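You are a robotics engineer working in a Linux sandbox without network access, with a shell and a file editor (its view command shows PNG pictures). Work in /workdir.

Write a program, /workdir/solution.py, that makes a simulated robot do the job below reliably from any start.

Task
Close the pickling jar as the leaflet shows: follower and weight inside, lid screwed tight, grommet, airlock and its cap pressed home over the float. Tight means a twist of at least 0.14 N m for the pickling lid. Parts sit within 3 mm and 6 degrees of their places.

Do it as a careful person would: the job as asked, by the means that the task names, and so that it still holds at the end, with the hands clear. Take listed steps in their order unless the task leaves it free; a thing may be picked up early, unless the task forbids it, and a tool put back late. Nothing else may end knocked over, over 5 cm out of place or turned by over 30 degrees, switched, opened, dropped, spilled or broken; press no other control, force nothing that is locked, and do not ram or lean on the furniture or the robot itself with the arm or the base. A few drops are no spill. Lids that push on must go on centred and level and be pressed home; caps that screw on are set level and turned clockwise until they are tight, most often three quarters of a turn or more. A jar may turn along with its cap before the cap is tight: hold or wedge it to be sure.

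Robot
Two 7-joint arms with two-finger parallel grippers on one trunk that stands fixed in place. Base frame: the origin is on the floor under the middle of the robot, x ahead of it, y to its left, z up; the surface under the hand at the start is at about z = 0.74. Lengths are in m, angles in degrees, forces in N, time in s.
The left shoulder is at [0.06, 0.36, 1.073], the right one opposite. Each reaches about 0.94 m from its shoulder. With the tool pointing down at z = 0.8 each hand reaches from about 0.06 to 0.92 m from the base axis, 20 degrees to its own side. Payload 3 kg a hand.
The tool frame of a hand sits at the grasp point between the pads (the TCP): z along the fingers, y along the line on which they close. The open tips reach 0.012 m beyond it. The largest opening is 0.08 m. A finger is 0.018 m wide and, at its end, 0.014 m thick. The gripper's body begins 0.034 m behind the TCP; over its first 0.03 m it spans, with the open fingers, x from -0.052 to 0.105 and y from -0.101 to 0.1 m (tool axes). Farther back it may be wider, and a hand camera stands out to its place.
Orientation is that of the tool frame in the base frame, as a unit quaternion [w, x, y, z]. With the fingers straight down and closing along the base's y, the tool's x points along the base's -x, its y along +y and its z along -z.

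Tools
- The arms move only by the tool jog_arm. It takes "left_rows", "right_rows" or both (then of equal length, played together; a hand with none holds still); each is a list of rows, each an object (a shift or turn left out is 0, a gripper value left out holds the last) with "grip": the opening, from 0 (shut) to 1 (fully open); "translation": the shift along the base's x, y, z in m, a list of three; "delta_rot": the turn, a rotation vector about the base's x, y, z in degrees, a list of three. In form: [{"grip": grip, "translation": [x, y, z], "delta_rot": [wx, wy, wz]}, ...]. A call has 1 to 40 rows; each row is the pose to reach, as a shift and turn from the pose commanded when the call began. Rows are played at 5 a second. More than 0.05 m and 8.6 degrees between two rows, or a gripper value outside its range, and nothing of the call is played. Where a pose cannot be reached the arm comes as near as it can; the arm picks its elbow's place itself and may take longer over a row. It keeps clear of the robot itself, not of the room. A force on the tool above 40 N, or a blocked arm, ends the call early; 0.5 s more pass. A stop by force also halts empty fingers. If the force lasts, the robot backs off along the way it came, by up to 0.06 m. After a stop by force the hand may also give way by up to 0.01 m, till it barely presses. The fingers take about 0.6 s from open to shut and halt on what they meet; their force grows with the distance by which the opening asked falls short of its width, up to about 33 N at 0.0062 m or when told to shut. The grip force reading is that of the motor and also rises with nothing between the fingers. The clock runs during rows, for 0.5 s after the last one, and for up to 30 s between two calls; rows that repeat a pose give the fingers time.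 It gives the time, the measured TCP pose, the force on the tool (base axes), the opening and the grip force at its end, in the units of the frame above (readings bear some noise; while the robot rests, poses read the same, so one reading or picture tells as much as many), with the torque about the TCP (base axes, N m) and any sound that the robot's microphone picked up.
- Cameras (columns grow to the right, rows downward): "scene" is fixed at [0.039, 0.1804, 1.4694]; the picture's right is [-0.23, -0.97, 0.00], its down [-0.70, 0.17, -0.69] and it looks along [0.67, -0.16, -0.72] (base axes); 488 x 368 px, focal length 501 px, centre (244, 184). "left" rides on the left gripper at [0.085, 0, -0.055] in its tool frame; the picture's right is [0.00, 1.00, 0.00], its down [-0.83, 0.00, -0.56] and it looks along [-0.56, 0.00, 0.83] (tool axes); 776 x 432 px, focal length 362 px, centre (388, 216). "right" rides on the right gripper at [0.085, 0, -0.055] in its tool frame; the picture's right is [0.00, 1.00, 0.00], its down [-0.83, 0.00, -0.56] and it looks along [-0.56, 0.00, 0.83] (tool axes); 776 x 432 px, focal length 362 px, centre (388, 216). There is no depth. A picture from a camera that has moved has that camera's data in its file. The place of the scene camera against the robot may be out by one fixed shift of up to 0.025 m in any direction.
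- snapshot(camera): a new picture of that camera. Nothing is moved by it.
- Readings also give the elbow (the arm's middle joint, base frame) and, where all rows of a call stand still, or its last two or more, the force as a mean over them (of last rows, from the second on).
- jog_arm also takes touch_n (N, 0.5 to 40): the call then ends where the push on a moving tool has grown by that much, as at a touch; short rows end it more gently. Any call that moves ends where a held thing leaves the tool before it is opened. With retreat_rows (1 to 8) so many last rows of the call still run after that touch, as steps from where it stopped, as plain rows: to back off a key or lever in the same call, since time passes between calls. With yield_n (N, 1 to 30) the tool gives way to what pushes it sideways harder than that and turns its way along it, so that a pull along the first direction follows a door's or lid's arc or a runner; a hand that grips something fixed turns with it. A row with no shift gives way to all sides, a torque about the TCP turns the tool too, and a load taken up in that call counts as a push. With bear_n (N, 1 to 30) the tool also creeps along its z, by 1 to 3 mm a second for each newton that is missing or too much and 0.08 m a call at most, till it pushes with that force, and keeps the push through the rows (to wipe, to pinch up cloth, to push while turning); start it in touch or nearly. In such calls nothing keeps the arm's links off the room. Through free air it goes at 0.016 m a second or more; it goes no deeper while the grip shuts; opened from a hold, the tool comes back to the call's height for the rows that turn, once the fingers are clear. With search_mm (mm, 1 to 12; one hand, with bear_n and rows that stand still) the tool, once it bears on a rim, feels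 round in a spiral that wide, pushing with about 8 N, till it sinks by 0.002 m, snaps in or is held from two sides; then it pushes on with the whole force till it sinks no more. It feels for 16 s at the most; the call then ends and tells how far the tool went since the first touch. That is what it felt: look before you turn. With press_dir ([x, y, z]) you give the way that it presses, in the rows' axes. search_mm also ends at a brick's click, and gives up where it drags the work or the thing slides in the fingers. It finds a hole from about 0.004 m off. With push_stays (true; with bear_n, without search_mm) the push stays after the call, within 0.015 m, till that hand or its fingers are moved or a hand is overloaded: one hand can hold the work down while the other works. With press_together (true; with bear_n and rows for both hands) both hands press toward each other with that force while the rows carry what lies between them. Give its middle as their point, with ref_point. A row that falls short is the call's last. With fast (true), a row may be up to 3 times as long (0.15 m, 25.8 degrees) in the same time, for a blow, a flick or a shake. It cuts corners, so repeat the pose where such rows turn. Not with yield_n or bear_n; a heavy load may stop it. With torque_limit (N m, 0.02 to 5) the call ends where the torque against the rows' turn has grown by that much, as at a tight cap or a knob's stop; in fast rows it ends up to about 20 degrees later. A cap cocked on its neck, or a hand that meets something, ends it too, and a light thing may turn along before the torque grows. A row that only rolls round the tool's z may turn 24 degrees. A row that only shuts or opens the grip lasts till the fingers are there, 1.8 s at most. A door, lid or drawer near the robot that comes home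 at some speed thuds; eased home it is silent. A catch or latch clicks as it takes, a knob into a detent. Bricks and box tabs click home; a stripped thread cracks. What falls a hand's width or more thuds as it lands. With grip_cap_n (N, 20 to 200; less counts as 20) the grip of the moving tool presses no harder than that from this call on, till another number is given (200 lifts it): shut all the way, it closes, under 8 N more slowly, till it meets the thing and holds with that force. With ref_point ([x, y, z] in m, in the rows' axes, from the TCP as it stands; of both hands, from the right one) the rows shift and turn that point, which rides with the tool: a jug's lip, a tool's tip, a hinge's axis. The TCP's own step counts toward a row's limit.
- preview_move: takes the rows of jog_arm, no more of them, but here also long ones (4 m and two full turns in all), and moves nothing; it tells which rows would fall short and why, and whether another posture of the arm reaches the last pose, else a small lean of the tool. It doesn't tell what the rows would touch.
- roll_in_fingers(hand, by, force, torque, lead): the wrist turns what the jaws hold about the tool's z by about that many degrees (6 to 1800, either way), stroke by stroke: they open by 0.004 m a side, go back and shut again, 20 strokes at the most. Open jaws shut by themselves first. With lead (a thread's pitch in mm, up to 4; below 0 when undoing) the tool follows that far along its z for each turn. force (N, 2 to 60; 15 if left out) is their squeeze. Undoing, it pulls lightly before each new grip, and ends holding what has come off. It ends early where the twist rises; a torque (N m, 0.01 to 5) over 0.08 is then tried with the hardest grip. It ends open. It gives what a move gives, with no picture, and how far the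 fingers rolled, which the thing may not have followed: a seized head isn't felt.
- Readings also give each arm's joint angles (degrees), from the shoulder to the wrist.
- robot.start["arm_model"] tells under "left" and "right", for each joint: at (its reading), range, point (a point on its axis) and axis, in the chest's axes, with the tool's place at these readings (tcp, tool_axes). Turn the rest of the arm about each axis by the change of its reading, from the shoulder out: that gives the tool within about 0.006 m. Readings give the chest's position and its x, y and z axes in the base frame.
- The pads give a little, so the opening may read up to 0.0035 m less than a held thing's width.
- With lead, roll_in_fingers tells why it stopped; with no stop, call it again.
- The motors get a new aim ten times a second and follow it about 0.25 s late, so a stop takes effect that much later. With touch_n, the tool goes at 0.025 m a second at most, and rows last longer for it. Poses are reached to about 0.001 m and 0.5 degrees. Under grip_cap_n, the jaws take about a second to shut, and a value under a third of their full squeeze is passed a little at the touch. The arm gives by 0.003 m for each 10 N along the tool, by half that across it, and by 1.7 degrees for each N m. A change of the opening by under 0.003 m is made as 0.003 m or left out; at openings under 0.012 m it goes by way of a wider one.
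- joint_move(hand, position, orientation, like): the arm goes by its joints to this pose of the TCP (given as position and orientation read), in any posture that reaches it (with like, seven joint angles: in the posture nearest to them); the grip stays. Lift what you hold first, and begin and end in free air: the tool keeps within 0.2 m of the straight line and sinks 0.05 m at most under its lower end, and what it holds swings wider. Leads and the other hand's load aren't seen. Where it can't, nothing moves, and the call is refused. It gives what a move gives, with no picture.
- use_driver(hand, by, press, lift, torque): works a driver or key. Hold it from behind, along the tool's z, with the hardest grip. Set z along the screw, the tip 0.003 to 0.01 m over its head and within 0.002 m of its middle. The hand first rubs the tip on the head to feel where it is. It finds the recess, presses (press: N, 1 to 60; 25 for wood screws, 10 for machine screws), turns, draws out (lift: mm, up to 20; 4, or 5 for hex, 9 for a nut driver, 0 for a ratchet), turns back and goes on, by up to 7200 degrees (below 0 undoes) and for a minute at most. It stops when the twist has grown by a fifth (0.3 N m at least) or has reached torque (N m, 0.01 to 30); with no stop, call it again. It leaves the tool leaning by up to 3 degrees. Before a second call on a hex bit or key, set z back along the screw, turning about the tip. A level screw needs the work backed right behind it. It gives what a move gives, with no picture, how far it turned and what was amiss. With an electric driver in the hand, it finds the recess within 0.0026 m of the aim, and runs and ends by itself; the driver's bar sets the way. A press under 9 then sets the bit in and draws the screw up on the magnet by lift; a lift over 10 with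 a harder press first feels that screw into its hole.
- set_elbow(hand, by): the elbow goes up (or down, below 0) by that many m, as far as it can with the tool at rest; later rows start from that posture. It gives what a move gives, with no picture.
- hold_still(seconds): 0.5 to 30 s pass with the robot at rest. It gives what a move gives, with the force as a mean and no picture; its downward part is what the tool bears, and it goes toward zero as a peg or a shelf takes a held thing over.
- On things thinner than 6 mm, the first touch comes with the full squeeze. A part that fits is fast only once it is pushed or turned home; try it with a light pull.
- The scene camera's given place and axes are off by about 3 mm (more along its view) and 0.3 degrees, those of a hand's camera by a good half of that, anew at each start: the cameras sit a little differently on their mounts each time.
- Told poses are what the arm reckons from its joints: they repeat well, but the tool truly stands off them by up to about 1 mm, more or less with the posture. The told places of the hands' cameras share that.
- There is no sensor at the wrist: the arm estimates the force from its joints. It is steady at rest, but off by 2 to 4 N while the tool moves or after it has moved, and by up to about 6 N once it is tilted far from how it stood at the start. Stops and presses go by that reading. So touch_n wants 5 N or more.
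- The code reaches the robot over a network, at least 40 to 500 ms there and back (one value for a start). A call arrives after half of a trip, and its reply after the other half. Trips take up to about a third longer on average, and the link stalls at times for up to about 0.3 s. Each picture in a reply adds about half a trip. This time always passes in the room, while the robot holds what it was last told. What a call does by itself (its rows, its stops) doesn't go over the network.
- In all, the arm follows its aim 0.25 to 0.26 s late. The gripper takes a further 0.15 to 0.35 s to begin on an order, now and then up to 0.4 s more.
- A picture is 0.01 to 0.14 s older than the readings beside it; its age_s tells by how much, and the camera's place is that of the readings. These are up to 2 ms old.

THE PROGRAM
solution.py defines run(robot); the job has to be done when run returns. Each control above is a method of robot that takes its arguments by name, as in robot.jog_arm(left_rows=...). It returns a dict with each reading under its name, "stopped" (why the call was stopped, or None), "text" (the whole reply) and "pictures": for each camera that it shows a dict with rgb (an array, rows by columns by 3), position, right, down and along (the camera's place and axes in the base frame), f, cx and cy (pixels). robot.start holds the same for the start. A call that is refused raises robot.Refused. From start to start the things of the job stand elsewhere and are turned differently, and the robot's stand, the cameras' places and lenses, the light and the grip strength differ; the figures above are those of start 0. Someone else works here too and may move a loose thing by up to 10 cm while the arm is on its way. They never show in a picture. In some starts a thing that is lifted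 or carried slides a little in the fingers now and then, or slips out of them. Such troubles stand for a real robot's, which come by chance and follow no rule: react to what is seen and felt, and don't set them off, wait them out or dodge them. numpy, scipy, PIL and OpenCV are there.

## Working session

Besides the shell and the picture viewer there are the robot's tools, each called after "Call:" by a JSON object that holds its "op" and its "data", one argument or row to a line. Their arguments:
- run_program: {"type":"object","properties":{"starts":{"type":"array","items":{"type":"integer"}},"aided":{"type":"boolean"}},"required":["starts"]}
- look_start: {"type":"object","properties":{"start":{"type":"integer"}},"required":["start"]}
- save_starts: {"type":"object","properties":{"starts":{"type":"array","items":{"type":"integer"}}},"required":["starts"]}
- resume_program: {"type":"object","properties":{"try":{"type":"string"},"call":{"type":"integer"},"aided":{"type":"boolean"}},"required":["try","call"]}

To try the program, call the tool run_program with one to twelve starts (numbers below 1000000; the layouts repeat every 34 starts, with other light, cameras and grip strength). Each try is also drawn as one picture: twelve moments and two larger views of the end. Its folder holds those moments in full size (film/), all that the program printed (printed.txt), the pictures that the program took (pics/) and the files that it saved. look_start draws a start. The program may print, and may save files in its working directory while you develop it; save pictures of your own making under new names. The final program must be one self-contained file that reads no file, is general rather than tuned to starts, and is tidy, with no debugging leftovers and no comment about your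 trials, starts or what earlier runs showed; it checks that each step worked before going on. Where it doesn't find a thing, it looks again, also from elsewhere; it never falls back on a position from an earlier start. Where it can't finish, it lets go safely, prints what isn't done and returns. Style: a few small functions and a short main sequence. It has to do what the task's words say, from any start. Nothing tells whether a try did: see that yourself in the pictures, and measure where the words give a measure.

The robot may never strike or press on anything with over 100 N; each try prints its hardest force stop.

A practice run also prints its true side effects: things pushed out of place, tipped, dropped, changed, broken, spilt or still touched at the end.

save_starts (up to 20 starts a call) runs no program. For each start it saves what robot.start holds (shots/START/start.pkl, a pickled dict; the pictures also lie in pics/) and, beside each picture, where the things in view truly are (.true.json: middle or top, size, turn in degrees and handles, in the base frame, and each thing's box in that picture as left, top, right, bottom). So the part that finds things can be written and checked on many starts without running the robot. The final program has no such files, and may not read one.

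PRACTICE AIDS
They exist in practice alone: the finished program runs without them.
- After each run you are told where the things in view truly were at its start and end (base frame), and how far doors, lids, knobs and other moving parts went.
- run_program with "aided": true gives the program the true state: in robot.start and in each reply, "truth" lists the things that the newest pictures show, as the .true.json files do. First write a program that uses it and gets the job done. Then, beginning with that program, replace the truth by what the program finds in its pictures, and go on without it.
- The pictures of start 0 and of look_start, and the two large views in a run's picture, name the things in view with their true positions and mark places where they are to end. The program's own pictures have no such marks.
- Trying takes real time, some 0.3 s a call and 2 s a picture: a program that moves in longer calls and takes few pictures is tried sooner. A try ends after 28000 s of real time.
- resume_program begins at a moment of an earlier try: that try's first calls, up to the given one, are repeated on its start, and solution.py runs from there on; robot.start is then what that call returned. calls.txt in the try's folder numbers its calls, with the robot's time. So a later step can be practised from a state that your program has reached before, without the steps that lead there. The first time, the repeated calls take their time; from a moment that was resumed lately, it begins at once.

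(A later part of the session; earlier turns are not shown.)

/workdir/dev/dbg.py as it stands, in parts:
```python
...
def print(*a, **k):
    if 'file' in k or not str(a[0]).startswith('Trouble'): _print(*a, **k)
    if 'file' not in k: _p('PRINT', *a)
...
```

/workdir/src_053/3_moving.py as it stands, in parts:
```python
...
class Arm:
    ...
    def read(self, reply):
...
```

```bash
cd /workdir && for r in runs/053_*; do echo "$r"; grep -E 'match (weight|cap|float|follower|lid|grommet|airlock) x2' $r/log.txt | awk '{n=$2; l[n]=$0} END{for(k in l) print l[k]}' | cut -c1-120 | sort; python3 - <<E
import re
ys=[float(m.group(1)) for m in re.finditer(r' r \[.*? E \[[-\d.]+, ([-\d.]+),', open('$r/log.txt').read())]
yl=[float(m.group(1)) for m in re.finditer(r' l \[.*? E \[[-\d.]+, ([-\d.]+),', open('$r/log.txt').read())]
print('   elbow r min', min(ys) if ys else None, 'l max', max(yl))
E
done
```

```text
runs/053_start136
     match airlock x2 s7 [0.4085 0.0618 0.8833] d [ 0.1 -0.1 -7.7] lean 0.0 clar 1.08 col 0.63
     match cap x2 s7 [0.4086 0.0621 0.94  ] d [ 0.   0.1 -4.5] lean 0.0 clar 1.54 col 0.94
     match float x2 s7 [0.4091 0.0605 0.9141] d [  0.5  -1.  -17.4] lean 0.0 clar 1.26 col 0.63
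     match follower x2 s7 [0.4042 0.0526 0.848 ] d [ -1.3   0.8 -16. ] lean 0.0 clar 1.08 col 0.86
     match grommet x2 s7 [0.4085 0.0618 0.8813] d [ 0.1  0.1 -3.7] lean 0.0 clar 1.54 col 0.92
     match lid x2 s7 [0.4085 0.0618 0.8669] d [-0.1  0.1 -6.6] lean 0.0 clar 0.98 col 0.89
     match weight x2 s7 [0.4071 0.0504 0.8524] d [  1.3  -1.3 -13.3] lean 0.0 clar 0.89 col 0.69
   elbow r min -0.37 l max 0.4
runs/053_start137
     match airlock x2 s7 [ 0.6348 -0.0931  0.8829] d [-0.1  0.3 -8.1] lean 0.0 clar 1.10 col 0.66
     match cap x2 s7 [ 0.6347 -0.093   0.9405] d [-0.1  0.1 -4. ] lean 0.0 clar 1.40 col 0.95
     match float x2 s7 [ 0.635  -0.0927  0.9144] d [  0.    0.5 -17.1] lean 0.0 clar 1.20 col 0.68
     match follower x2 s7 [ 0.6271 -0.1032  0.8483] d [  0.6   0.3 -15.7] lean 0.0 clar 1.15 col 0.82
     match grommet x2 s7 [ 0.6347 -0.0928  0.8814] d [ 0.   0.1 -3.6] lean 0.0 clar 1.35 col 0.91
     match lid x2 s7 [ 0.6348 -0.0931  0.8672] d [-0.1  0.3 -6.3] lean 0.0 clar 0.82 col 0.89
     match weight x2 s7 [ 0.6257 -0.1023  0.8522] d [ -0.4   0.6 -13.4] lean 0.0 clar 0.90 col 0.72
   elbow r min -0.37 l max 0.34
runs/053_start138
     match airlock x2 s7 [0.5741 0.0515 0.8832] d [-0.  -0.  -7.8] lean 0.0 clar 1.11 col 0.71
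     match cap x2 s7 [0.5742 0.0511 0.94  ] d [-0.1  0.  -4.5] lean 0.0 clar 1.54 col 0.97
     match float x2 s7 [0.5746 0.052  0.9144] d [  0.6   0.4 -17.1] lean 0.0 clar 1.21 col 0.67
     match follower x2 s7 [0.5665 0.0519 0.8479] d [ -0.4   0.2 -16.1] lean 0.0 clar 1.17 col 0.81
     match grommet x2 s7 [0.5741 0.0518 0.8816] d [ 0.1  0.3 -3.4] lean 0.0 clar 1.43 col 0.95
     match lid x2 s7 [0.5741 0.0518 0.8674] d [-0.   0.2 -6.1] lean 0.0 clar 0.73 col 0.93
     match weight x2 s7 [0.5678 0.0538 0.8521] d [  0.1   0.7 -13.5] lean 0.0 clar 0.82 col 0.74
   elbow r min -0.32 l max 0.39
runs/053_start140
     match airlock x2 s7 [ 0.643  -0.1244  0.883 ] d [-0.1 -0.1 -8. ] lean 0.0 clar 1.18 col 0.76
     match cap x2 s7 [ 0.6431 -0.1244  0.9403] d [ 0.   0.  -4.2] lean 0.0 clar 1.56 col 0.97
     match float x2 s7 [ 0.6421 -0.124   0.9147] d [ -0.7   0.1 -16.8] lean 0.0 clar 1.20 col 0.66
     match follower x2 s7 [ 0.6239 -0.1178  0.8478] d [ -0.2  -0.5 -16.2] lean 0.0 clar 1.16 col 0.82
     match grommet x2 s7 [ 0.6433 -0.1244  0.8812] d [ 0.1 -0.1 -3.8] lean 0.0 clar 1.44 col 0.95
     match lid x2 s7 [ 0.6431 -0.1242  0.8671] d [-0.   0.1 -6.4] lean 0.0 clar 0.75 col 0.94
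     match weight x2 s7 [ 0.624  -0.1177  0.852 ] d [  0.4  -0.2 -13.6] lean 0.0 clar 0.89 col 0.74
   elbow r min -0.38 l max 0.35
runs/053_start141
     match airlock x2 s7 [ 0.5734 -0.1911  0.8836] d [ 0.2  0.2 -7.4] lean 0.0 clar 1.17 col 0.66
     match cap x2 s7 [ 0.5731 -0.1909  0.9405] d [ 0.1  0.2 -4. ] lean 0.0 clar 1.52 col 0.97
     match float x2 s7 [ 0.5742 -0.1912  0.9143] d [  0.8  -0.1 -17.2] lean 0.0 clar 1.22 col 0.69
     match follower x2 s7 [ 0.555  -0.2036  0.849 ] d [  0.7  -1.3 -15. ] lean 0.0 clar 0.94 col 0.74
     match grommet x2 s7 [ 0.5731 -0.191   0.8815] d [ 0.1  0.2 -3.5] lean 0.0 clar 1.40 col 0.93
     match lid x2 s7 [ 0.5732 -0.1915  0.8672] d [ 0.1  0.1 -6.3] lean 0.0 clar 0.82 col 0.88
     match weight x2 s7 [ 0.5554 -0.2033  0.8524] d [  0.8  -0.8 -13.3] lean 0.0 clar 0.78 col 0.68
   elbow r min -0.4 l max 0.34
runs/053_start143
     match airlock x2 s7 [0.524  0.1546 0.8835] d [ 0.1  0.4 -7.5] lean 0.0 clar 1.20 col 0.58
     match cap x2 s7 [0.5244 0.1548 0.9401] d [ 0.1 -0.  -4.4] lean 0.0 clar 1.61 col 0.97
     match float x2 s7 [0.5242 0.1553 0.9146] d [ -0.    0.3 -16.9] lean 0.0 clar 1.30 col 0.69
     match follower x2 s7 [0.5191 0.1562 0.8481] d [ -1.4   0.7 -15.9] lean 0.0 clar 1.09 col 0.82
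     match grommet x2 s7 [0.5244 0.1547 0.881 ] d [-0. -0. -4.] lean 0.0 clar 1.46 col 0.97
     match lid x2 s7 [0.5242 0.1552 0.867 ] d [ 0.  -0.  -6.5] lean 0.0 clar 0.86 col 0.93
     match weight x2 s7 [0.5204 0.1553 0.8526] d [  0.3  -0.3 -13.1] lean 0.0 clar 0.94 col 0.72
   elbow r min -0.34 l max 0.42
runs/053_start145
     match airlock x2 s7 [0.5149 0.0674 0.8833] d [-0.1  0.  -7.7] lean 0.0 clar 1.20 col 0.64
     match cap x2 s7 [0.5152 0.0673 0.9403] d [-0.  -0.  -4.2] lean 0.0 clar 1.54 col 0.95
     match float x2 s7 [0.5145 0.068  0.9148] d [ -0.5   0.6 -16.7] lean 0.0 clar 1.34 col 0.68
     match follower x2 s7 [0.5121 0.0698 0.8479] d [  0.7   1.2 -16.1] lean 0.0 clar 1.11 col 0.81
     match grommet x2 s7 [0.515  0.0673 0.8815] d [-0.   0.1 -3.5] lean 0.0 clar 1.55 col 0.92
     match lid x2 s7 [0.5139 0.0674 0.8671] d [-0.2  0.1 -6.4] lean 0.0 clar 0.70 col 0.94
     match weight x2 s7 [0.5108 0.0688 0.8522] d [ -0.7   0.4 -13.5] lean 0.0 clar 1.00 col 0.72
   elbow r min -0.34 l max 0.4
runs/053_start146
     match airlock x2 s7 [ 0.7902 -0.1023  0.8835] d [ 0.1 -0.1 -7.5] lean 0.0 clar 1.15 col 0.77
     match cap x2 s7 [ 0.7902 -0.1022  0.9407] d [ 0.2 -0.1 -3.8] lean 0.0 clar 1.41 col 0.93
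     match float x2 s7 [ 0.7901 -0.1015  0.9146] d [ -0.2   0.4 -16.9] lean 0.0 clar 1.22 col 0.59
     match follower x2 s7 [ 0.7782 -0.1096  0.8487] d [ -1.2   0.8 -15.3] lean 0.0 clar 1.08 col 0.70
     match grommet x2 s7 [ 0.7902 -0.102   0.8815] d [ 0.1 -0.1 -3.5] lean 0.0 clar 1.49 col 0.91
     match lid x2 s7 [ 0.7904 -0.1022  0.8672] d [-0.   0.1 -6.3] lean 0.0 clar 0.89 col 0.89
     match weight x2 s7 [ 0.7785 -0.1107  0.8521] d [ -1.1  -0.4 -13.6] lean 0.0 clar 0.87 col 0.68
   elbow r min -0.38 l max 0.34
runs/053_start148
     match airlock x2 s7 [0.5816 0.0622 0.8829] d [-0.2  0.2 -8.1] lean 0.0 clar 1.18 col 0.70
     match cap x2 s7 [0.5816 0.0621 0.9405] d [-0.1 -0.  -4. ] lean 0.0 clar 1.49 col 0.93
     match float x2 s7 [0.5821 0.0614 0.9143] d [  0.3  -0.4 -17.2] lean 0.0 clar 1.27 col 0.64
     match follower x2 s7 [0.5766 0.0385 0.848 ] d [  0.3   0.7 -16. ] lean 0.0 clar 1.17 col 0.81
     match grommet x2 s7 [0.5816 0.0622 0.8814] d [-0.   0.2 -3.6] lean 0.0 clar 1.57 col 0.89
     match lid x2 s7 [0.5815 0.062  0.867 ] d [-0.2  0.3 -6.5] lean 0.0 clar 0.99 col 0.88
     match weight x2 s7 [0.5739 0.037  0.8519] d [ -2.3  -0.6 -13.8] lean 0.0 clar 0.98 col 0.76
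   elbow r min -0.36 l max 0.35
runs/053_start150
     match airlock x2 s7 [0.4547 0.0444 0.883 ] d [-0.1 -0.3 -8. ] lean 0.0 clar 1.12 col 0.71
     match cap x2 s7 [0.4549 0.0453 0.9405] d [ 0.  0. -4.] lean 0.0 clar 1.47 col 0.95
     match float x2 s7 [0.4541 0.0447 0.9145] d [ -0.7   0.3 -17. ] lean 0.0 clar 1.25 col 0.69
     match follower x2 s7 [0.45   0.0474 0.8488] d [  0.9  -1.1 -15.2] lean 0.0 clar 1.08 col 0.80
     match grommet x2 s7 [0.4547 0.0446 0.8817] d [ 0.1  0.1 -3.3] lean 0.0 clar 1.42 col 0.94
     match lid x2 s7 [0.4548 0.0448 0.8676] d [ 0.   0.1 -5.9] lean 0.0 clar 0.76 col 0.94
     match weight x2 s7 [0.4478 0.0491 0.8518] d [ -1.3   1.1 -13.8] lean 0.0 clar 0.88 col 0.74
   elbow r min -0.42 l max 0.47
runs/053_start151
     match airlock x2 s7 [0.652  0.0049 0.8831] d [-0.1 -0.  -7.9] lean 0.0 clar 1.22 col 0.71
     match cap x2 s7 [0.6525 0.0047 0.9398] d [-0.2 -0.1 -4.7] lean 0.0 clar 1.56 col 0.98
     match float x2 s7 [0.6532 0.0068 0.9138] d [  0.6   1.7 -17.7] lean 0.0 clar 1.26 col 0.66
     match follower x2 s7 [0.644  0.0043 0.8472] d [ -0.7  -1.5 -16.8] lean 0.0 clar 1.22 col 0.84
     match grommet x2 s7 [0.6521 0.0046 0.8812] d [-0.   0.1 -3.8] lean 0.0 clar 1.49 col 0.96
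     match lid x2 s7 [0.6523 0.0049 0.8671] d [-0.  -0.1 -6.4] lean 0.0 clar 0.85 col 0.94
     match weight x2 s7 [0.6436 0.0033 0.8517] d [ -0.9  -2.3 -13.9] lean 0.0 clar 0.91 col 0.76
   elbow r min -0.37 l max 0.35
runs/053_start163
     match airlock x2 s7 [ 0.5866 -0.1266  0.8831] d [-0.  -0.1 -7.9] lean 0.0 clar 1.16 col 0.72
     match cap x2 s7 [ 0.5869 -0.1264  0.9404] d [ 0.2  0.  -4.1] lean 0.0 clar 1.54 col 0.96
     match float x2 s7 [ 0.5864 -0.1257  0.9149] d [ -0.2   0.6 -16.6] lean 0.0 clar 1.24 col 0.67
     match follower x2 s7 [ 0.5717 -0.1183  0.8479] d [ -1.    1.6 -16.1] lean 0.0 clar 1.05 col 0.78
     match grommet x2 s7 [ 0.5869 -0.126   0.8815] d [ 0.2  0.  -3.5] lean 0.0 clar 1.46 col 0.95
     match lid x2 s7 [ 0.5866 -0.1261  0.8672] d [ 0.   0.1 -6.3] lean 0.0 clar 0.82 col 0.94
     match weight x2 s7 [ 0.5696 -0.1195  0.8522] d [ -0.9  -0.5 -13.5] lean 0.0 clar 0.90 col 0.75
   elbow r min -0.36 l max 0.35
```

```bash
cd /workdir && grep -n -B12 -A25 '^!!' runs/053_start163/log.txt | cut -c1-220 | head -220
```

```text
184-     correction [0.1  0.41 0.38]
185->> calibrate weight
186-     correction [1.49 0.07 0.68]
187->> put_on weight
188->> take weight gap 34 right yaw 60 tilt 0
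189-#107 218.2 r [0.5621, -0.0969, 1.0302] yaw 115.3 tilt -0.0,0.2 F [0.7, 0.5, -1.6] Tz -0.09 w 0.0801 g 0.1 E [0.16, -0.31, 1.38] J [16, 6, 11, 118, -1, 57, -87] 
190-#108 219.4 r [0.5094, -0.1249, 1.0941] yaw 115.3 tilt -0.0,-0.3 F [-1.0, -0.8, -2.4] Tz -0.11 w 0.0801 g 0.1 E [0.09, -0.34, 1.4] J [16, -8, 11, 124, 2, 63, -89] 
191-#109 222.0 r [0.4662, 0.0103, 1.0929] yaw 60.3 tilt 0.0,-0.3 F [-0.5, -1.4, -0.6] Tz -0.14 w 0.0801 g 0.0 E [0.12, -0.31, 1.39] J [30, -1, 13, 116, 0, 64, -18] SWING
192-#110 223.6 r [0.5457, 0.08, 1.03] yaw 60.4 tilt 0.1,0.5 F [0.6, -0.8, 0.3] Tz 0.01 w 0.0581 g 0.1 E [0.21, -0.25, 1.34] J [31, 21, 12, 96, -4, 63, -16] 
193-#111 233.1 r [0.5443, 0.081, 0.8095] yaw 60.4 tilt -0.1,-0.3 F [-0.1, -1.0, 0.2] Tz -0.03 w 0.0581 g 0.0 E [0.27, -0.2, 1.26] J [33, 40, 10, 102, -10, 39, -12] {'touch_n': 15}
194-#113 snap 
195-     match weight x1 s12 [0.5387 0.0718 0.74  ] d [-6.  -8.6  0. ] lean 0.0 clar 0.07 col 0.00
196:!! TROUBLE take the weight is not where it was
197-PRINT Trouble with the weight: the weight is not where it was
198->> recover
199-#114 236.1 r [0.5443, 0.0807, 0.8096] yaw 60.0 tilt -0.1,-0.3 F [0.3, -1.1, 0.3] Tz -0.08 w 0.0719 g 0.1 E [0.27, -0.2, 1.26] J [33, 40, 10, 102, -10, 39, -11] {'grip_cap_n': 200}
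200-#115 237.8 r [0.5442, 0.0801, 0.8451] yaw 60.0 tilt -0.1,-0.3 F [-0.5, -1.8, -1.7] Tz -0.23 w 0.0719 g 0.1 E [0.26, -0.21, 1.28] J [33, 36, 10, 103, -10, 42, -12] 
201-#116 239.8 r [0.5451, 0.08, 1.0294] yaw 60.0 tilt -0.0,0.5 F [0.5, -1.2, -3.0] Tz -0.18 w 0.0719 g 0.1 E [0.21, -0.25, 1.34] J [30, 21, 14, 97, -5, 63, -15] 
202-#117 241.1 r [0.5008, 0.0397, 1.0928] yaw 60.0 tilt -0.2,-0.3 F [-0.1, 0.4, -1.1] Tz 0.0 w 0.0719 g 0.0 E [0.15, -0.28, 1.38] J [29, 7, 14, 106, -2, 66, -16] 
203-#118 243.8 r [0.2493, -0.4201, 1.3032] yaw -0.1 tilt -0.0,-0.3 F [0.4, -0.4, -0.9] Tz -0.02 w 0.0719 g 0.2 E [-0.16, -0.29, 1.31] J [-17, -59, 0, 130, 0, 109, -17] SWING
204-#119 244.9 l [0.2501, 0.4202, 1.3029] yaw -0.0 tilt -0.1,0.0 F [-0.2, 1.0, 1.9] Tz 0.2 w 0.0801 g 0.0 E [-0.16, 0.29, 1.31] J [-17, -58, 0, 130, 0, 109, -17] {'grip_cap_n': 200}
205-#120 247.4 l [0.3997, 0.0195, 1.1993] yaw -14.8 tilt 9.9,-0.0 F [1.3, -0.6, 2.1] Tz 0.02 w 0.0801 g 0.0 E [0.08, 0.34, 1.4] J [44, -9, -1, 108, 5, 90, 28] SWING
206-#122 snap 
207-#123 251.4 l [0.4202, 0.0403, 1.2003] yaw -90.1 tilt 21.8,-0.1 F [1.0, -2.4, 0.9] Tz 0.18 w 0.0801 g 0.1 E [0.1, 0.31, 1.39] J [37, -4, 11, 103, -14, 97, -42] SWING
208-#125 snap 
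209-#126 255.1 l [0.6398, 0.0198, 1.1702] yaw -89.9 tilt 21.9,-0.1 F [-0.8, 0.5, 0.3] Tz 0.01 w 0.0801 g 0.1 E [0.25, 0.2, 1.28] J [48, 36, -20, 54, -8, 103, -61] SWING
210-#128 snap 
211-#129 258.7 l [0.6198, 0.1501, 1.1698] yaw -140.1 tilt 14.9,-0.1 F [2.6, -0.2, 1.7] Tz 0.08 w 0.0801 g 0.0 E [0.15, 0.32, 1.39] J [33, 2, -9, 104, -14, 68, -111] SWING
212-#131 snap 
213-     leaflet (array([ 0.63 , -0.236]), array([0.1391731 , 0.99026807]))
214-     match float x4 s12 [0.546  0.1563 0.74  ] d [ 0.  -0.7  0. ] lean 0.0 clar 1.40 col 0.67
215-     match cap x4 s12 [ 6.439e-01 -6.000e-04  7.400e-01] d [-1.1  1.4  0. ] lean 0.0 clar 1.74 col 0.87
216-     match grommet x4 s12 [0.6355 0.0635 0.74  ] d [-0.5 -0.5  0. ] lean 0.0 clar 1.40 col 0.74
217-     match lid x4 s12 [0.7491 0.024  0.74  ] d [ 2.1 -1.   0. ] lean 0.0 clar 0.98 col 0.85
218-     match weight x4 s12 [0.6194 0.1326 0.74  ] d [ 1.4 -0.4  0. ] lean 0.0 clar 1.44 col 0.69
219-     match jar+follower@108 x4 s35 [ 0.5713 -0.1196  0.74  ] d [ 4.3 -9.6  0. ] lean 0.0 clar 0.54 col 0.43
220-     match jar+weight@111.3 x4 s35 [ 0.5711 -0.1195  0.74  ] d [ 4.1 -9.5  0. ] lean 0.0 clar 0.42 col 0.43
221-     match jar+weight@114.3 x4 s35 [ 0.5712 -0.1195  0.74  ] d [ 4.2 -9.5  0. ] lean 0.0 clar 0.42 col 0.43
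--
531-#338 714.3 l [0.6369, 0.0639, 0.7747] yaw -54.5 tilt 0.0,-0.2 F [-0.9, -1.4, 1.9] Tz 0.16 w 0.0233 g 0.0 E [0.31, 0.24, 1.25] J [26, 42, 2, 103, -2, 35, -26] 
532->> line_up grommet
533-#339 716.7 l [0.6366, 0.0638, 1.029] yaw -54.6 tilt 0.1,0.2 F [2.8, 0.5, 2.4] Tz 0.12 w 0.0233 g 0.1 E [0.22, 0.28, 1.34] J [24, 19, 3, 99, -1, 62, -26] 
534-#340 719.6 l [0.5703, -0.1447, 1.0302] yaw -132.7 tilt 0.1,-0.3 F [0.6, -0.7, 0.8] Tz 0.08 w 0.0233 g 0.1 E [0.25, 0.21, 1.29] J [33, 34, 17, 77, -10, 71, -83] 
535-#341 723.8 l [0.5691, -0.1449, 0.9429] yaw -132.5 tilt -0.1,0.3 F [-0.3, 0.9, 1.5] Tz 0.12 w 0.0233 g 0.0 E [0.26, 0.2, 1.27] J [32, 38, 16, 84, -11, 60, -82] {'touch_n': 15}
536-#343 snap 
537-     match jar+lid@127 x1 s12 [ 0.5867 -0.126   0.74  ] d [0.1 0.2 0. ] lean 0.0 clar 0.76 col 0.20
538-     match jar+grommet@141 x1 s12 [ 0.5867 -0.1259  0.74  ] d [0.1 0.3 0. ] lean 0.0 clar 0.45 col 0.20
539-     match jar+grommet@144 x1 s12 [ 0.5867 -0.1259  0.74  ] d [0.1 0.3 0. ] lean 0.0 clar 0.50 col 0.20
540-     match jar+grommet@147 x1 s12 [ 0.5867 -0.1259  0.74  ] d [0.1 0.3 0. ] lean 0.0 clar 0.47 col 0.20
541-     match grommet x1 s0 [ 0.5682 -0.1463  0.9232] d [ 1.4  0.7 -0.4] lean -4.9 clar 0.25 col 0.00
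542-     match grommet x1 s6 [ 0.57   -0.144   0.9249] d [-1.6  0.5  1.3] lean -3.4 clar 0.27 col 0.00
543:!! TROUBLE line_up the grommet is no longer in the fingers
544-PRINT Trouble with the grommet: the grommet is no longer in the fingers
545->> recover
546-#344 728.3 l [0.5691, -0.1449, 0.9431] yaw -132.5 tilt -0.1,0.3 F [-0.2, 0.9, 1.3] Tz 0.13 w 0.0374 g 0.0 E [0.26, 0.2, 1.27] J [32, 38, 16, 84, -11, 60, -82] {'grip_cap_n': 200}
547-#345 730.0 l [0.5689, -0.1442, 0.978] yaw -132.5 tilt -0.1,0.3 F [0.2, 0.8, 1.6] Tz 0.0 w 0.0374 g 0.1 E [0.26, 0.21, 1.28] J [32, 36, 17, 82, -11, 63, -82] 
548-#346 731.0 l [0.569, -0.1447, 1.0293] yaw -132.5 tilt -0.1,-0.2 F [1.3, -1.1, 1.1] Tz 0.06 w 0.0374 g 0.0 E [0.25, 0.21, 1.29] J [32, 34, 17, 77, -10, 70, -82] 
549-#347 732.5 l [0.569, -0.1448, 1.0294] yaw -132.5 tilt -0.1,-0.2 F [1.3, -0.4, 1.7] Tz 0.07 w 0.0796 g 0.0 E [0.25, 0.21, 1.29] J [32, 34, 17, 77, -10, 70, -82] {'grip_cap_n': 200}
550-#348 733.9 l [0.5262, -0.1019, 1.0933] yaw -132.5 tilt 0.0,-0.1 F [-0.8, 0.0, 1.4] Tz 0.13 w 0.0796 g 0.1 E [0.2, 0.25, 1.34] J [29, 20, 19, 90, -6, 72, -84] 
551-#349 737.4 l [0.4001, 0.0204, 1.1993] yaw -14.8 tilt 9.8,0.1 F [2.0, -0.6, 1.7] Tz 0.02 w 0.0796 g 0.2 E [0.08, 0.34, 1.4] J [41, -9, 2, 108, 5, 90, 28] SWING
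552-#351 snap 
553-#352 741.3 l [0.4197, 0.0401, 1.2001] yaw -89.9 tilt 21.9,0.1 F [0.3, -0.2, 2.6] Tz 0.01 w 0.0796 g 0.1 E [0.1, 0.31, 1.39] J [34, -4, 14, 103, -14, 97, -42] SWING
554-#354 snap 
555-#355 745.0 l [0.6399, 0.0197, 1.1695] yaw -89.7 tilt 21.7,-0.1 F [1.4, -0.9, 1.1] Tz 0.11 w 0.0796 g 0.0 E [0.25, 0.2, 1.28] J [48, 36, -21, 54, -7, 103, -61] SWING
556-#357 snap 
557-#358 748.7 l [0.62, 0.1498, 1.1701] yaw -139.9 tilt 15.1,0.2 F [0.4, -0.3, 2.1] Tz 0.14 w 0.0796 g 0.0 E [0.14, 0.32, 1.39] J [35, 2, -11, 104, -14, 68, -111] SWING
558-#360 snap 
559-     leaflet (array([ 0.633, -0.239]), array([0.1391731 , 0.99026807]))
560-     match float x4 s12 [0.5461 0.156  0.74  ] d [ 0.1 -1.   0. ] lean 0.0 clar 1.38 col 0.68
561-     match cap x4 s12 [ 6.439e-01 -7.000e-04  7.400e-01] d [-1.1  1.3  0. ] lean 0.0 clar 1.67 col 0.87
562-     match grommet x4 s12 [0.6369 0.063  0.74  ] d [ 0.9 -1.   0. ] lean 0.0 clar 1.45 col 0.73
563-     match jar+lid@127 x4 s35 [ 0.5871 -0.1266  0.74  ] d [  5.1 -19.6   0. ] lean 0.0 clar 0.62 col 0.45
564-     match jar+grommet@141 x4 s35 [ 0.5872 -0.1266  0.74  ] d [  5.2 -19.6   0. ] lean 0.0 clar 0.51 col 0.45
565-     match jar+grommet@144 x4 s35 [ 0.587  -0.1263  0.74  ] d [  5.  -19.3   0. ] lean 0.0 clar 0.52 col 0.45
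566-     match jar+grommet@147 x4 s35 [ 0.5871 -0.1265  0.74  ] d [  5.1 -19.5   0. ] lean 0.0 clar 0.49 col 0.45
567-     match airlock x4 s12 [0.4216 0.0056 0.744 ] d [ 1.6 -1.4  0. ] lean 0.0 clar 1.06 col 0.58
568->> inspect grommet
--
607-#388 863.0 l [0.5828, 0.0917, 1.0939] yaw 71.8 tilt -0.1,-0.3 F [-0.7, -1.9, 1.4] Tz 0.06 w 0.0416 g 0.1 E [0.16, 0.31, 1.38] J [23, 6, 4, 108, -1, 66, 99] 
608-#389 866.8 l [0.5493, 0.1082, 1.093] yaw -54.3 tilt -0.1,0.1 F [0.3, 0.3, 2.2] Tz -0.04 w 0.0416 g 0.1 E [0.13, 0.32, 1.39] J [20, -1, 8, 116, 0, 64, -27] SWING
609-#390 868.3 l [0.6376, 0.0625, 1.0303] yaw -54.3 tilt 0.2,-0.1 F [-0.2, 1.2, 2.1] Tz 0.03 w 0.0416 g 0.0 E [0.22, 0.28, 1.34] J [26, 20, 1, 98, 0, 63, -27] 
610-#391 877.8 l [0.6371, 0.0629, 0.8089] yaw -54.3 tilt 0.1,-0.1 F [0.9, 1.8, 3.6] Tz 0.08 w 0.0416 g 0.1 E [0.29, 0.25, 1.27] J [26, 38, 2, 104, -2, 38, -26] {'touch_n': 15}
611-#393 snap 
612-     match grommet x1 s12 [0.6376 0.0626 0.74  ] d [-0.  -0.2  0. ] lean 0.0 clar 1.46 col 0.93
613-#394 881.5 l [0.6379, 0.0629, 0.7713] yaw -54.3 tilt 0.1,-0.1 F [0.4, -0.8, 2.0] Tz 0.12 w 0.0416 g 0.0 E [0.31, 0.24, 1.25] J [26, 43, 2, 102, -2, 35, -26] {'touch_n': 7}
614-#395 882.6 l [0.6381, 0.0628, 0.7661] yaw -54.3 tilt -0.3,0.2 F [0.4, 0.5, 2.0] Tz 0.22 w 0.0416 g 0.0 E [0.31, 0.24, 1.25] J [26, 44, 2, 102, -2, 34, -26] {'touch_n': 7}
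615-#396 883.5 l [0.6367, 0.0621, 0.7616] yaw -54.1 tilt -0.3,0.2 F [1.1, 0.8, 3.4] Tz 0.15 w 0.0416 g 0.0 E [0.31, 0.24, 1.24] J [26, 44, 2, 102, -2, 33, -26] {'touch_n': 7}
616-#397 884.3 l [0.638, 0.0626, 0.759] yaw -54.1 tilt 0.3,-0.2 F [0.5, 0.5, 1.2] Tz 0.08 w 0.0416 g 0.1 E [0.31, 0.24, 1.24] J [26, 45, 2, 101, -2, 34, -26] {'touch_n': 7}
617-#398 886.2 l [0.638, 0.0625, 0.7593] yaw -54.3 tilt 0.3,-0.3 F [0.6, 0.5, 1.2] Tz 0.09 w 0.0233 g 3.0 E [0.31, 0.24, 1.24] J [26, 45, 2, 101, -2, 34, -26] {'grip_cap_n': 20}
618-#399 887.1 l [0.6383, 0.0629, 0.7748] yaw -54.3 tilt 0.3,-0.2 F [2.9, 0.4, 0.3] Tz 0.15 w 0.0231 g 1.6 E [0.31, 0.24, 1.25] J [26, 43, 2, 102, -2, 35, -26]  stopped in row 2 (left hand): the held thing left the tool;
619:!! TROUBLE take the grommet slipped out of the fingers
620-PRINT Trouble with the grommet: the grommet slipped out of the fingers
621->> recover
622-#400 888.6 l [0.6385, 0.0632, 0.7744] yaw -54.1 tilt 0.3,-0.2 F [1.8, -0.5, -0.3] Tz 0.15 w 0.037 g 0.1 E [0.31, 0.24, 1.25] J [26, 43, 2, 102, -2, 35, -26] {'grip_cap_n': 200}
623-#401 890.2 l [0.6382, 0.063, 0.8092] yaw -54.1 tilt 0.3,-0.2 F [0.7, -1.0, 2.4] Tz 0.06 w 0.037 g 0.1 E [0.3, 0.25, 1.27] J [25, 39, 2, 103, -2, 38, -26] 
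624-#402 892.5 l [0.6377, 0.0629, 1.0305] yaw -54.2 tilt 0.3,0.3 F [0.8, -0.8, 3.1] Tz -0.09 w 0.037 g 0.1 E [0.22, 0.28, 1.34] J [24, 20, 3, 98, -2, 62, -26] 
625-#403 894.0 l [0.6376, 0.0628, 1.0305] yaw -54.2 tilt 0.3,0.3 F [1.2, -0.8, 3.0] Tz -0.08 w 0.0801 g 0.2 E [0.22, 0.28, 1.34] J [24, 20, 3, 98, -2, 62, -26] {'grip_cap_n': 200}
626-#404 895.2 l [0.585, 0.0909, 1.0943] yaw -54.3 tilt 0.1,-0.1 F [1.3, -0.9, 0.4] Tz 0.07 w 0.0801 g 0.0 E [0.16, 0.31, 1.38] J [24, 6, 4, 107, 0, 67, -27] 
627-#405 897.4 l [0.4001, 0.0193, 1.1997] yaw -14.9 tilt 9.8,0.1 F [0.7, 1.6, 2.4] Tz 0.13 w 0.0801 g 0.0 E [0.08, 0.34, 1.4] J [42, -9, 1, 108, 5, 89, 28] SWING
628-#407 snap 
629-#408 901.3 l [0.4201, 0.04, 1.2] yaw -90.1 tilt 21.7,-0.0 F [0.9, 0.8, 1.3] Tz 0.17 w 0.0801 g 0.0 E [0.1, 0.31, 1.39] J [36, -4, 12, 103, -14, 97, -42] SWING
630-#410 snap 
631-#411 905.1 l [0.6402, 0.0193, 1.1696] yaw -89.9 tilt 22.2,0.0 F [2.8, 0.9, 2.3] Tz 0.17 w 0.0801 g 0.0 E [0.25, 0.2, 1.28] J [48, 36, -20, 54, -8, 103, -61] SWING
632-#413 snap 
633-#414 908.8 l [0.6204, 0.1502, 1.1701] yaw -140.1 tilt 15.3,0.0 F [0.6, 0.5, 1.4] Tz -0.06 w 0.0801 g 0.0 E [0.14, 0.32, 1.39] J [36, 2, -12, 104, -14, 68, -111] SWING
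634-#416 snap 
635-     leaflet (array([ 0.63 , -0.239]), array([0.1391731 , 0.99026807]))
636-     match float x4 s12 [0.5461 0.1563 0.74  ] d [ 0.1 -0.7  0. ] lean 0.0 clar 1.40 col 0.66
637-     match cap x4 s12 [ 0.6437 -0.0008  0.74  ] d [-1.3  1.2  0. ] lean 0.0 clar 1.66 col 0.88
638-     match grommet x4 s12 [0.6237 0.0677 0.74  ] d [-0.3  0.7  0. ] lean 0.0 clar 0.85 col 0.69
639-     match jar+lid@127 x4 s35 [ 0.5868 -0.1266  0.74  ] d [  7.8 -19.6   0. ] lean 0.0 clar 0.61 col 0.45
640-     match jar+grommet@141 x4 s35 [ 0.5871 -0.1266  0.74  ] d [  8.1 -19.6   0. ] lean 0.0 clar 0.50 col 0.45
641-     match jar+grommet@144 x4 s35 [ 0.5868 -0.1266  0.74  ] d [  7.8 -19.6   0. ] lean 0.0 clar 0.50 col 0.45
642-     match jar+grommet@147 x4 s35 [ 0.587  -0.1265  0.74  ] d [  8.  -19.5   0. ] lean 0.0 clar 0.49 col 0.45
643-     match airlock x4 s12 [0.4212 0.0055 0.744 ] d [ 1.2 -1.5  0. ] lean 0.0 clar 1.04 col 0.58
644->> inspect grommet
```

```bash
cd /workdir && for r in runs/049_* runs/053_*; do echo "$r"; awk '/>> take grommet/{f=1} f&&/grip_cap_n.: 20}/{p=4} p>0&&/^#[0-9]+ [0-9]/{match($0,/ w [0-9.]+ g [0-9.]+/); s=substr($0,RSTART,RLENGTH); printf "   %s%s |", $3, s; p--; if(p==0){print ""; f=0}} /^!!/{if(p>0){print " " $0; p=0; f=0}}' $r/log.txt; grep -h 'match grommet x1 s0' $r/log.txt | cut -c1-110; done
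```

```text
runs/049_start101
   r w 0.0226 g 3.5 |   r w 0.0226 g 3.4 |   r w 0.0226 g 3.4 |   r w 0.0226 g 3.3 |
   r w 0.0235 g 3.0 |   r w 0.0235 g 2.5 |   r w 0.0235 g 2.9 |   r w 0.0235 g 2.9 |
     match grommet x1 s0 [ 0.7662 -0.1106  0.7814] d [-0.7  0.1  1.2] lean 2.6 clar 1.01 col 0.78
     match grommet x1 s0 [0.6633 0.0021 0.9216] d [-0.1 -0.2 -0.3] lean 0.3 clar 1.10 col 0.87
runs/049_start105
   l w 0.0233 g 1.6 |   l w 0.0233 g 2.0 |   l w 0.0233 g 2.3 |   l w 0.0233 g 1.7 |
     match grommet x1 s0 [0.648  0.0072 0.9225] d [-0.2 -0.6  0.4] lean 0.6 clar 0.92 col 0.94
runs/049_start108
   r w 0.0221 g 4.1 |   r w 0.0221 g 4.1 |   r w 0.0221 g 3.6 |   r w 0.0221 g 4.8 |
     match grommet x1 s0 [0.3124 0.0127 0.9213] d [-0.  -0.2 -0.1] lean 0.2 clar 1.04 col 0.91
runs/049_start110
   r w 0.0235 g 2.3 |   r w 0.0235 g 2.1 |   r w 0.0235 g 2.3 |   r w 0.0235 g 2.8 |
     match grommet x1 s0 [ 0.7721 -0.0715  0.923 ] d [-0.  -0.3  0.2] lean 0.1 clar 1.17 col 0.89
runs/049_start113
   l w 0.0222 g 4.1 |   l w 0.0222 g 4.5 |   l w 0.0222 g 4.3 |   l w 0.0222 g 4.2 |
     match grommet x1 s0 [0.5344 0.0173 0.9222] d [-0.4 -0.   0.2] lean 1.4 clar 0.98 col 0.91
runs/049_start115
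   r w 0.0229 g 1.8 |   r w 0.0229 g 1.3 |   r w 0.0229 g 1.3 |   r w 0.0229 g 1.7 |
     match grommet x1 s0 [ 0.6949 -0.1844  0.9229] d [-0.  -0.7 -0.1] lean 0.0 clar 1.03 col 0.88
runs/049_start122
   l w 0.0227 g 2.7 |   l w 0.0227 g 3.1 |   l w 0.0227 g 3.1 |   l w 0.0227 g 3.7 |
     match grommet x1 s0 [0.5879 0.0464 0.9224] d [-0.5 -0.2  0.8] lean 1.7 clar 0.88 col 0.92
runs/049_start126
   r w 0.0221 g 4.5 |   r w 0.0221 g 3.6 |   r w 0.0221 g 3.8 |   r w 0.0221 g 3.9 |
   r w 0.023 g 1.9 |   r w 0.023 g 1.8 |   r w 0.023 g 2.1 |   r w 0.023 g 1.7 |
     match grommet x1 s0 [ 0.5398 -0.1098  0.7804] d [-0.1  0.2 -0.2] lean 0.4 clar 1.04 col 0.93
     match grommet x1 s0 [ 0.6531 -0.0401  0.9232] d [-0.   0.6  0.6] lean 0.1 clar 1.18 col 0.88
runs/049_start127
   l w 0.0234 g 2.2 |   l w 0.0234 g 2.0 |   l w 0.0234 g 1.9 |   l w 0.0234 g 1.6 |
     match grommet x1 s0 [0.4003 0.127  0.923 ] d [-0.1  0.4  0.2] lean 0.2 clar 1.04 col 0.93
runs/049_start130
   l w 0.0235 g 1.7 |   l w 0.0235 g 1.6 |   l w 0.0235 g 1.8 |   l w 0.0235 g 1.6 |
     match grommet x1 s0 [0.6976 0.0499 0.9219] d [-0.  -0.7 -0.2] lean 0.1 clar 0.96 col 0.96
runs/049_start131
   r w 0.0228 g 2.3 |   r w 0.0228 g 2.2 |   r w 0.0228 g 2.1 |   r w 0.0228 g 1.9 |
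     match grommet x1 s0 [ 0.6977 -0.0806  0.923 ] d [-0.  -0.4  0.2] lean 0.0 clar 1.14 col 0.91
runs/049_start134
   r w 0.0232 g 0.1 |   r w 0.023 g 1.0 |   r w 0.023 g 0.8 |   r w 0.023 g 1.5 |
     match grommet x1 s0 [0.6736 0.0485 0.9192] d [-0.  -0.  -2.9] lean 0.1 clar 1.06 col 0.87
runs/053_start136
   r w 0.0233 g 3.8 |   r w 0.0231 g 2.4 | !! TROUBLE take the grommet slipped out of the fingers
   r w 0.022 g 4.0 |   r w 0.022 g 3.7 |   r w 0.022 g 3.7 |   r w 0.022 g 3.7 |
     match grommet x1 s0 [ 0.7203 -0.035   0.7799] d [-1.4 -0.2 -1.3] lean 4.9 clar 0.86 col 0.78
     match grommet x1 s0 [0.3897 0.0773 0.9227] d [-0.2 -0.4  0.8] lean 0.7 clar 0.92 col 0.87
runs/053_start137
   r w 0.0236 g 2.2 |   r w 0.0236 g 2.0 |   r w 0.0236 g 1.4 |   r w 0.0236 g 1.4 |
     match grommet x1 s0 [ 0.6245 -0.0707  0.9229] d [ 0.  -0.5  0.8] lean -0.0 clar 1.01 col 0.87
runs/053_start138
   l w 0.0246 g 0.0 |   l w 0.0246 g 0.0 |   l w 0.0246 g 0.1 |   l w 0.0246 g 0.1 |
   l w 0.0236 g 3.3 |   l w 0.0236 g 3.4 |   l w 0.0236 g 3.3 |   l w 0.0236 g 2.9 |
     match grommet x1 s0 [0.5606 0.0306 0.9176] d [-0.1  0.2 -5.7] lean 0.3 clar 0.19 col 0.00
     match grommet x1 s0 [0.5618 0.0318 0.9236] d [-0.  1.  1.] lean 0.1 clar 0.96 col 0.95
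runs/053_start140
   l w 0.0231 g 2.5 |   l w 0.0231 g 2.4 |   l w 0.0231 g 2.6 |   l w 0.0231 g 2.0 |
     match grommet x1 s0 [ 0.6278 -0.1426  0.9226] d [-0.4 -0.4  1. ] lean 1.4 clar 0.81 col 0.90
runs/053_start141
   l w 0.0218 g 4.1 |   l w 0.0218 g 3.7 |   l w 0.0218 g 4.0 |   l w 0.0218 g 3.8 |
     match grommet x1 s0 [ 0.5547 -0.2088  0.9222] d [-0.2  0.   0.7] lean 0.6 clar 0.98 col 0.92
runs/053_start143
   l w 0.0236 g 3.1 |   l w 0.024 g 3.5 |   l w 0.024 g 3.0 |   l w 0.024 g 3.1 |
     match grommet x1 s0 [0.514  0.1324 0.9241] d [-0.2  0.4  1. ] lean 0.5 clar 0.93 col 0.95
runs/053_start145
   l w 0.0239 g 3.2 |   l w 0.0229 g 3.6 | !! TROUBLE take the grommet slipped out of the fingers
   r w 0.0223 g 4.2 |   r w 0.0223 g 4.2 |   r w 0.0217 g 2.9 |   r w 0.022 g 3.2 |
     match grommet x1 s0 [0.4967 0.0858 0.9213] d [-0.2 -0.4 -1.6] lean 0.6 clar 1.15 col 0.89
runs/053_start146
   r w 0.0227 g 3.7 |   r w 0.0224 g 4.2 |   r w 0.022 g 2.5 |   r w 0.0224 g 4.2 |
     match grommet x1 s0 [ 0.7817 -0.0789  0.9182] d [-0.2  0.4 -4.5] lean 0.7 clar 1.10 col 0.87
runs/053_start148
   r w 0.0231 g 4.0 |   r w 0.0227 g 3.4 |   r w 0.0227 g 4.0 |   r w 0.0227 g 4.0 |
     match grommet x1 s0 [0.5659 0.0808 0.9232] d [-0.2 -0.4  1. ] lean 0.7 clar 1.07 col 0.86
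runs/053_start150
   r w 0.023 g 2.0 |   r w 0.0232 g 1.8 |   r w 0.0232 g 1.5 |   r w 0.0232 g 1.9 |
   l w 0.0219 g 2.9 |   l w 0.0219 g 3.3 |   l w 0.0219 g 3.4 |   l w 0.0219 g 3.3 |
     match grommet x1 s0 [0.36   0.1146 0.7788] d [-0.  -0.6  0.1] lean 0.2 clar 1.15 col 0.93
     match grommet x1 s0 [0.4396 0.0257 0.9241] d [-0.1  0.2  0.2] lean 0.4 clar 1.02 col 0.96
runs/053_start151
   l w 0.022 g 4.6 |   l w 0.022 g 3.6 |   l w 0.022 g 4.9 |   l w 0.022 g 4.1 |
     match grommet x1 s0 [ 0.6392 -0.0164  0.9232] d [-0.3 -0.6 -0.5] lean 1.0 clar 0.95 col 0.93
runs/053_start163
   l w 0.0233 g 1.7 |   l w 0.0233 g 0.0 |   l w 0.0233 g 0.1 |   l w 0.0233 g 0.1 |
   l w 0.0233 g 3.0 |   l w 0.0231 g 1.6 | !! TROUBLE take the grommet slipped out of the fingers
   l w 0.0231 g 1.8 |   l w 0.0229 g 1.2 |   l w 0.0229 g 1.1 |   l w 0.0229 g 0.9 |
     match grommet x1 s0 [ 0.5682 -0.1463  0.9232] d [ 1.4  0.7 -0.4] lean -4.9 clar 0.25 col 0.00
     match grommet x1 s0 [0.7357 0.087  0.7806] d [-1.7  0.1  0.9] lean 5.9 clar 0.82 col 0.77
     match grommet x1 s0 [ 0.5705 -0.1446  0.9228] d [-0.1 -1.   0.1] lean 0.4 clar 0.99 col 0.95
```

```bash
cd /workdir && python3 - <<'E'
import re,glob
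rows=[]
for f in sorted(glob.glob('runs/0[3-5]*_start*/log.txt')):
    t=open(f).read()
    for m in re.finditer(r'>> feel_in\n((?:#.*\n|     .*\n)+)>> find_on_jar grommet\n((?:#.*\n|     .*\n)+)', t):
        a=m.group(1); b=m.group(2)
        w=re.search(r' w ([\d.]+) g ([\d.]+)',a)
        mm=re.search(r'match grommet x2 s7 \[(.*?)\] d \[(.*?)\]',b)
        if mm: rows.append((float(w.group(1)),float(w.group(2)),'search_mm' in a,mm.group(1).split()[2],mm.group(2),f.split('/')[1]))
for r in sorted(rows): print(r)
E
```

```text
(0.0223, 6.7, True, '0.8823', '-0.1 -0.8 -2.7', '047_start33')
(0.0227, 6.3, False, '0.8828', ' 0.3 -0.4 -2.2', '053_start146')
(0.0228, 5.0, False, '0.8826', ' 0.2  1.  -2.4', '039_start7')
(0.0228, 8.4, False, '0.8827', ' 0.4  0.5 -2.3', '039_start16')
(0.0229, 5.9, False, '0.8828', '-0.4  0.3 -2.2', '053_start145')
(0.0229, 7.9, True, '0.8848', ' 2.6 -0.2 -0.2', '038_start33')
(0.023, 8.4, False, '0.8824', '-0.4 -0.6 -2.6', '053_start150')
(0.0232, 6.3, False, '0.8823', ' 0.4  0.4 -2.7', '039_start2')
(0.0233, 2.7, False, '0.8824', '-0.5 -0.5 -2.6', '053_start163')
(0.0233, 10.5, False, '0.8828', ' 0.4  0.8 -2.2', '040_start28')
(0.0234, 3.2, False, '0.8824', ' 0.4 -0.4 -2.6', '049_start134')
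(0.0234, 11.4, True, '0.8827', '-0.1 -0.5 -2.3', '040_start23')
(0.0234, 11.5, False, '0.8827', '-0.5 -0.4 -2.3', '053_start141')
(0.0235, 8.6, True, '0.8821', '-0.7  0.6 -2.9', '049_start108')
(0.0236, 4.5, True, '0.8843', '-0.9  2.8 -0.7', '049_start115')
(0.0236, 11.5, False, '0.8821', '-0.4 -0.7 -2.9', '053_start151')
(0.0237, 2.3, False, '0.8825', ' 0.4  0.6 -2.5', '039_start14')
(0.0237, 4.1, False, '0.8814', '-0.3  1.  -3.6', '049_start126')
(0.0237, 11.2, False, '0.8825', '-0.4 -0.5 -2.5', '049_start113')
(0.0238, 3.1, False, '0.8824', '-0.4 -0.8 -2.6', '049_start130')
(0.0238, 3.1, False, '0.8827', ' 0.1 -0.7 -2.3', '042_start8')
(0.0238, 3.8, False, '0.8823', ' 0.2  0.7 -2.7', '042_start25')
(0.0238, 4.3, False, '0.8827', '-0.3 -0.4 -2.3', '053_start138')
(0.0238, 5.3, False, '0.882', '-0.  -0.3 -3. ', '049_start131')
(0.0238, 8.1, False, '0.8829', ' 0.4  0.2 -2.1', '034_start0')
(0.0238, 11.6, False, '0.8823', ' 0.1  0.5 -2.7', '038_start29')
(0.0239, 7.5, False, '0.8826', ' 0.6  0.6 -2.4', '040_start27')
(0.0239, 11.7, False, '0.882', '-0.6  0.6 -3. ', '053_start136')
(0.024, 3.6, False, '0.8827', '-0.4 -0.4 -2.3', '049_start105')
(0.024, 4.1, True, '0.8826', '-0.3 -0.5 -2.4', '053_start143')
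(0.0241, 4.0, False, '0.8829', '-0.2  0.4 -2.1', '040_start32')
(0.0241, 4.5, False, '0.8827', '-0.1  0.6 -2.3', '043_start29')
(0.0241, 5.3, True, '0.8828', '-0.1  0.7 -2.2', '049_start110')
(0.0241, 7.8, True, '0.8827', '-0.3 -0.6 -2.3', '040_start11')
(0.0242, 0.1, False, '0.8827', '-0.3  0.2 -2.3', '042_start0')
(0.0242, 0.8, False, '0.8827', ' 0.4  0.3 -2.3', '038_start8')
(0.0242, 4.2, False, '0.8824', '-0.3 -0.4 -2.6', '042_start14')
(0.0242, 5.0, False, '0.883', '-0.  -0.5 -2. ', '049_start127')
(0.0242, 5.6, False, '0.883', ' 0.8  0.6 -2. ', '042_start5')
(0.0242, 7.2, True, '0.8826', '-0.3 -0.2 -2.4', '038_start0')
(0.0243, 6.3, False, '0.883', ' 0.2 -0.1 -2. ', '038_start5')
(0.0243, 8.2, False, '0.8822', ' 0.3 -0.1 -2.8', '039_start19')
(0.0244, 4.2, False, '0.8827', '-0.2  0.7 -2.3', '053_start137')
(0.0244, 7.4, False, '0.8827', ' 0.  -0.2 -2.3', '038_start22')
(0.0244, 7.6, False, '0.8829', '-0.1 -0.5 -2.1', '040_start22')
(0.0244, 11.8, False, '0.883', ' 0.5  0.8 -2. ', '039_start4')
(0.0245, 5.4, False, '0.8827', '-0.3 -0.3 -2.3', '040_start20')
(0.0245, 5.8, False, '0.8823', '-0.3 -0.7 -2.7', '040_start9')
(0.0245, 6.6, False, '0.8828', '-0.   0.6 -2.2', '040_start13')
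(0.0245, 7.4, False, '0.8826', '-0.1  0.6 -2.4', '040_start30')
(0.0245, 7.6, False, '8.830e-01', ' 0.3  0.8 -2. ', '042_start15')
(0.0246, 5.9, False, '0.8826', '-0.3  0.6 -2.4', '049_start101')
(0.0246, 6.6, False, '0.8824', '-0.3 -0.5 -2.6', '042_start24')
(0.0247, 4.6, False, '0.8822', '-0.  -0.4 -2.8', '038_start20')
(0.0248, 6.5, True, '0.8833', ' 0.6  1.  -1.7', '039_start15')
(0.025, 8.7, False, '0.8826', '-0.5 -0.6 -2.4', '053_start140')
(0.0252, 7.7, True, '0.8825', ' 0.2 -0.4 -2.5', '042_start31')
(0.0253, 15.6, False, '0.883', '-0.3 -0.4 -2. ', '042_start12')
(0.0254, 7.5, False, '0.8832', '-0.  -0.3 -1.8', '049_start122')
(0.0255, 7.8, False, '0.8822', '-0.5  0.9 -2.8', '053_start148')
(0.0255, 14.4, False, '0.8828', ' 0.2  0.7 -2.2', '039_start21')
```

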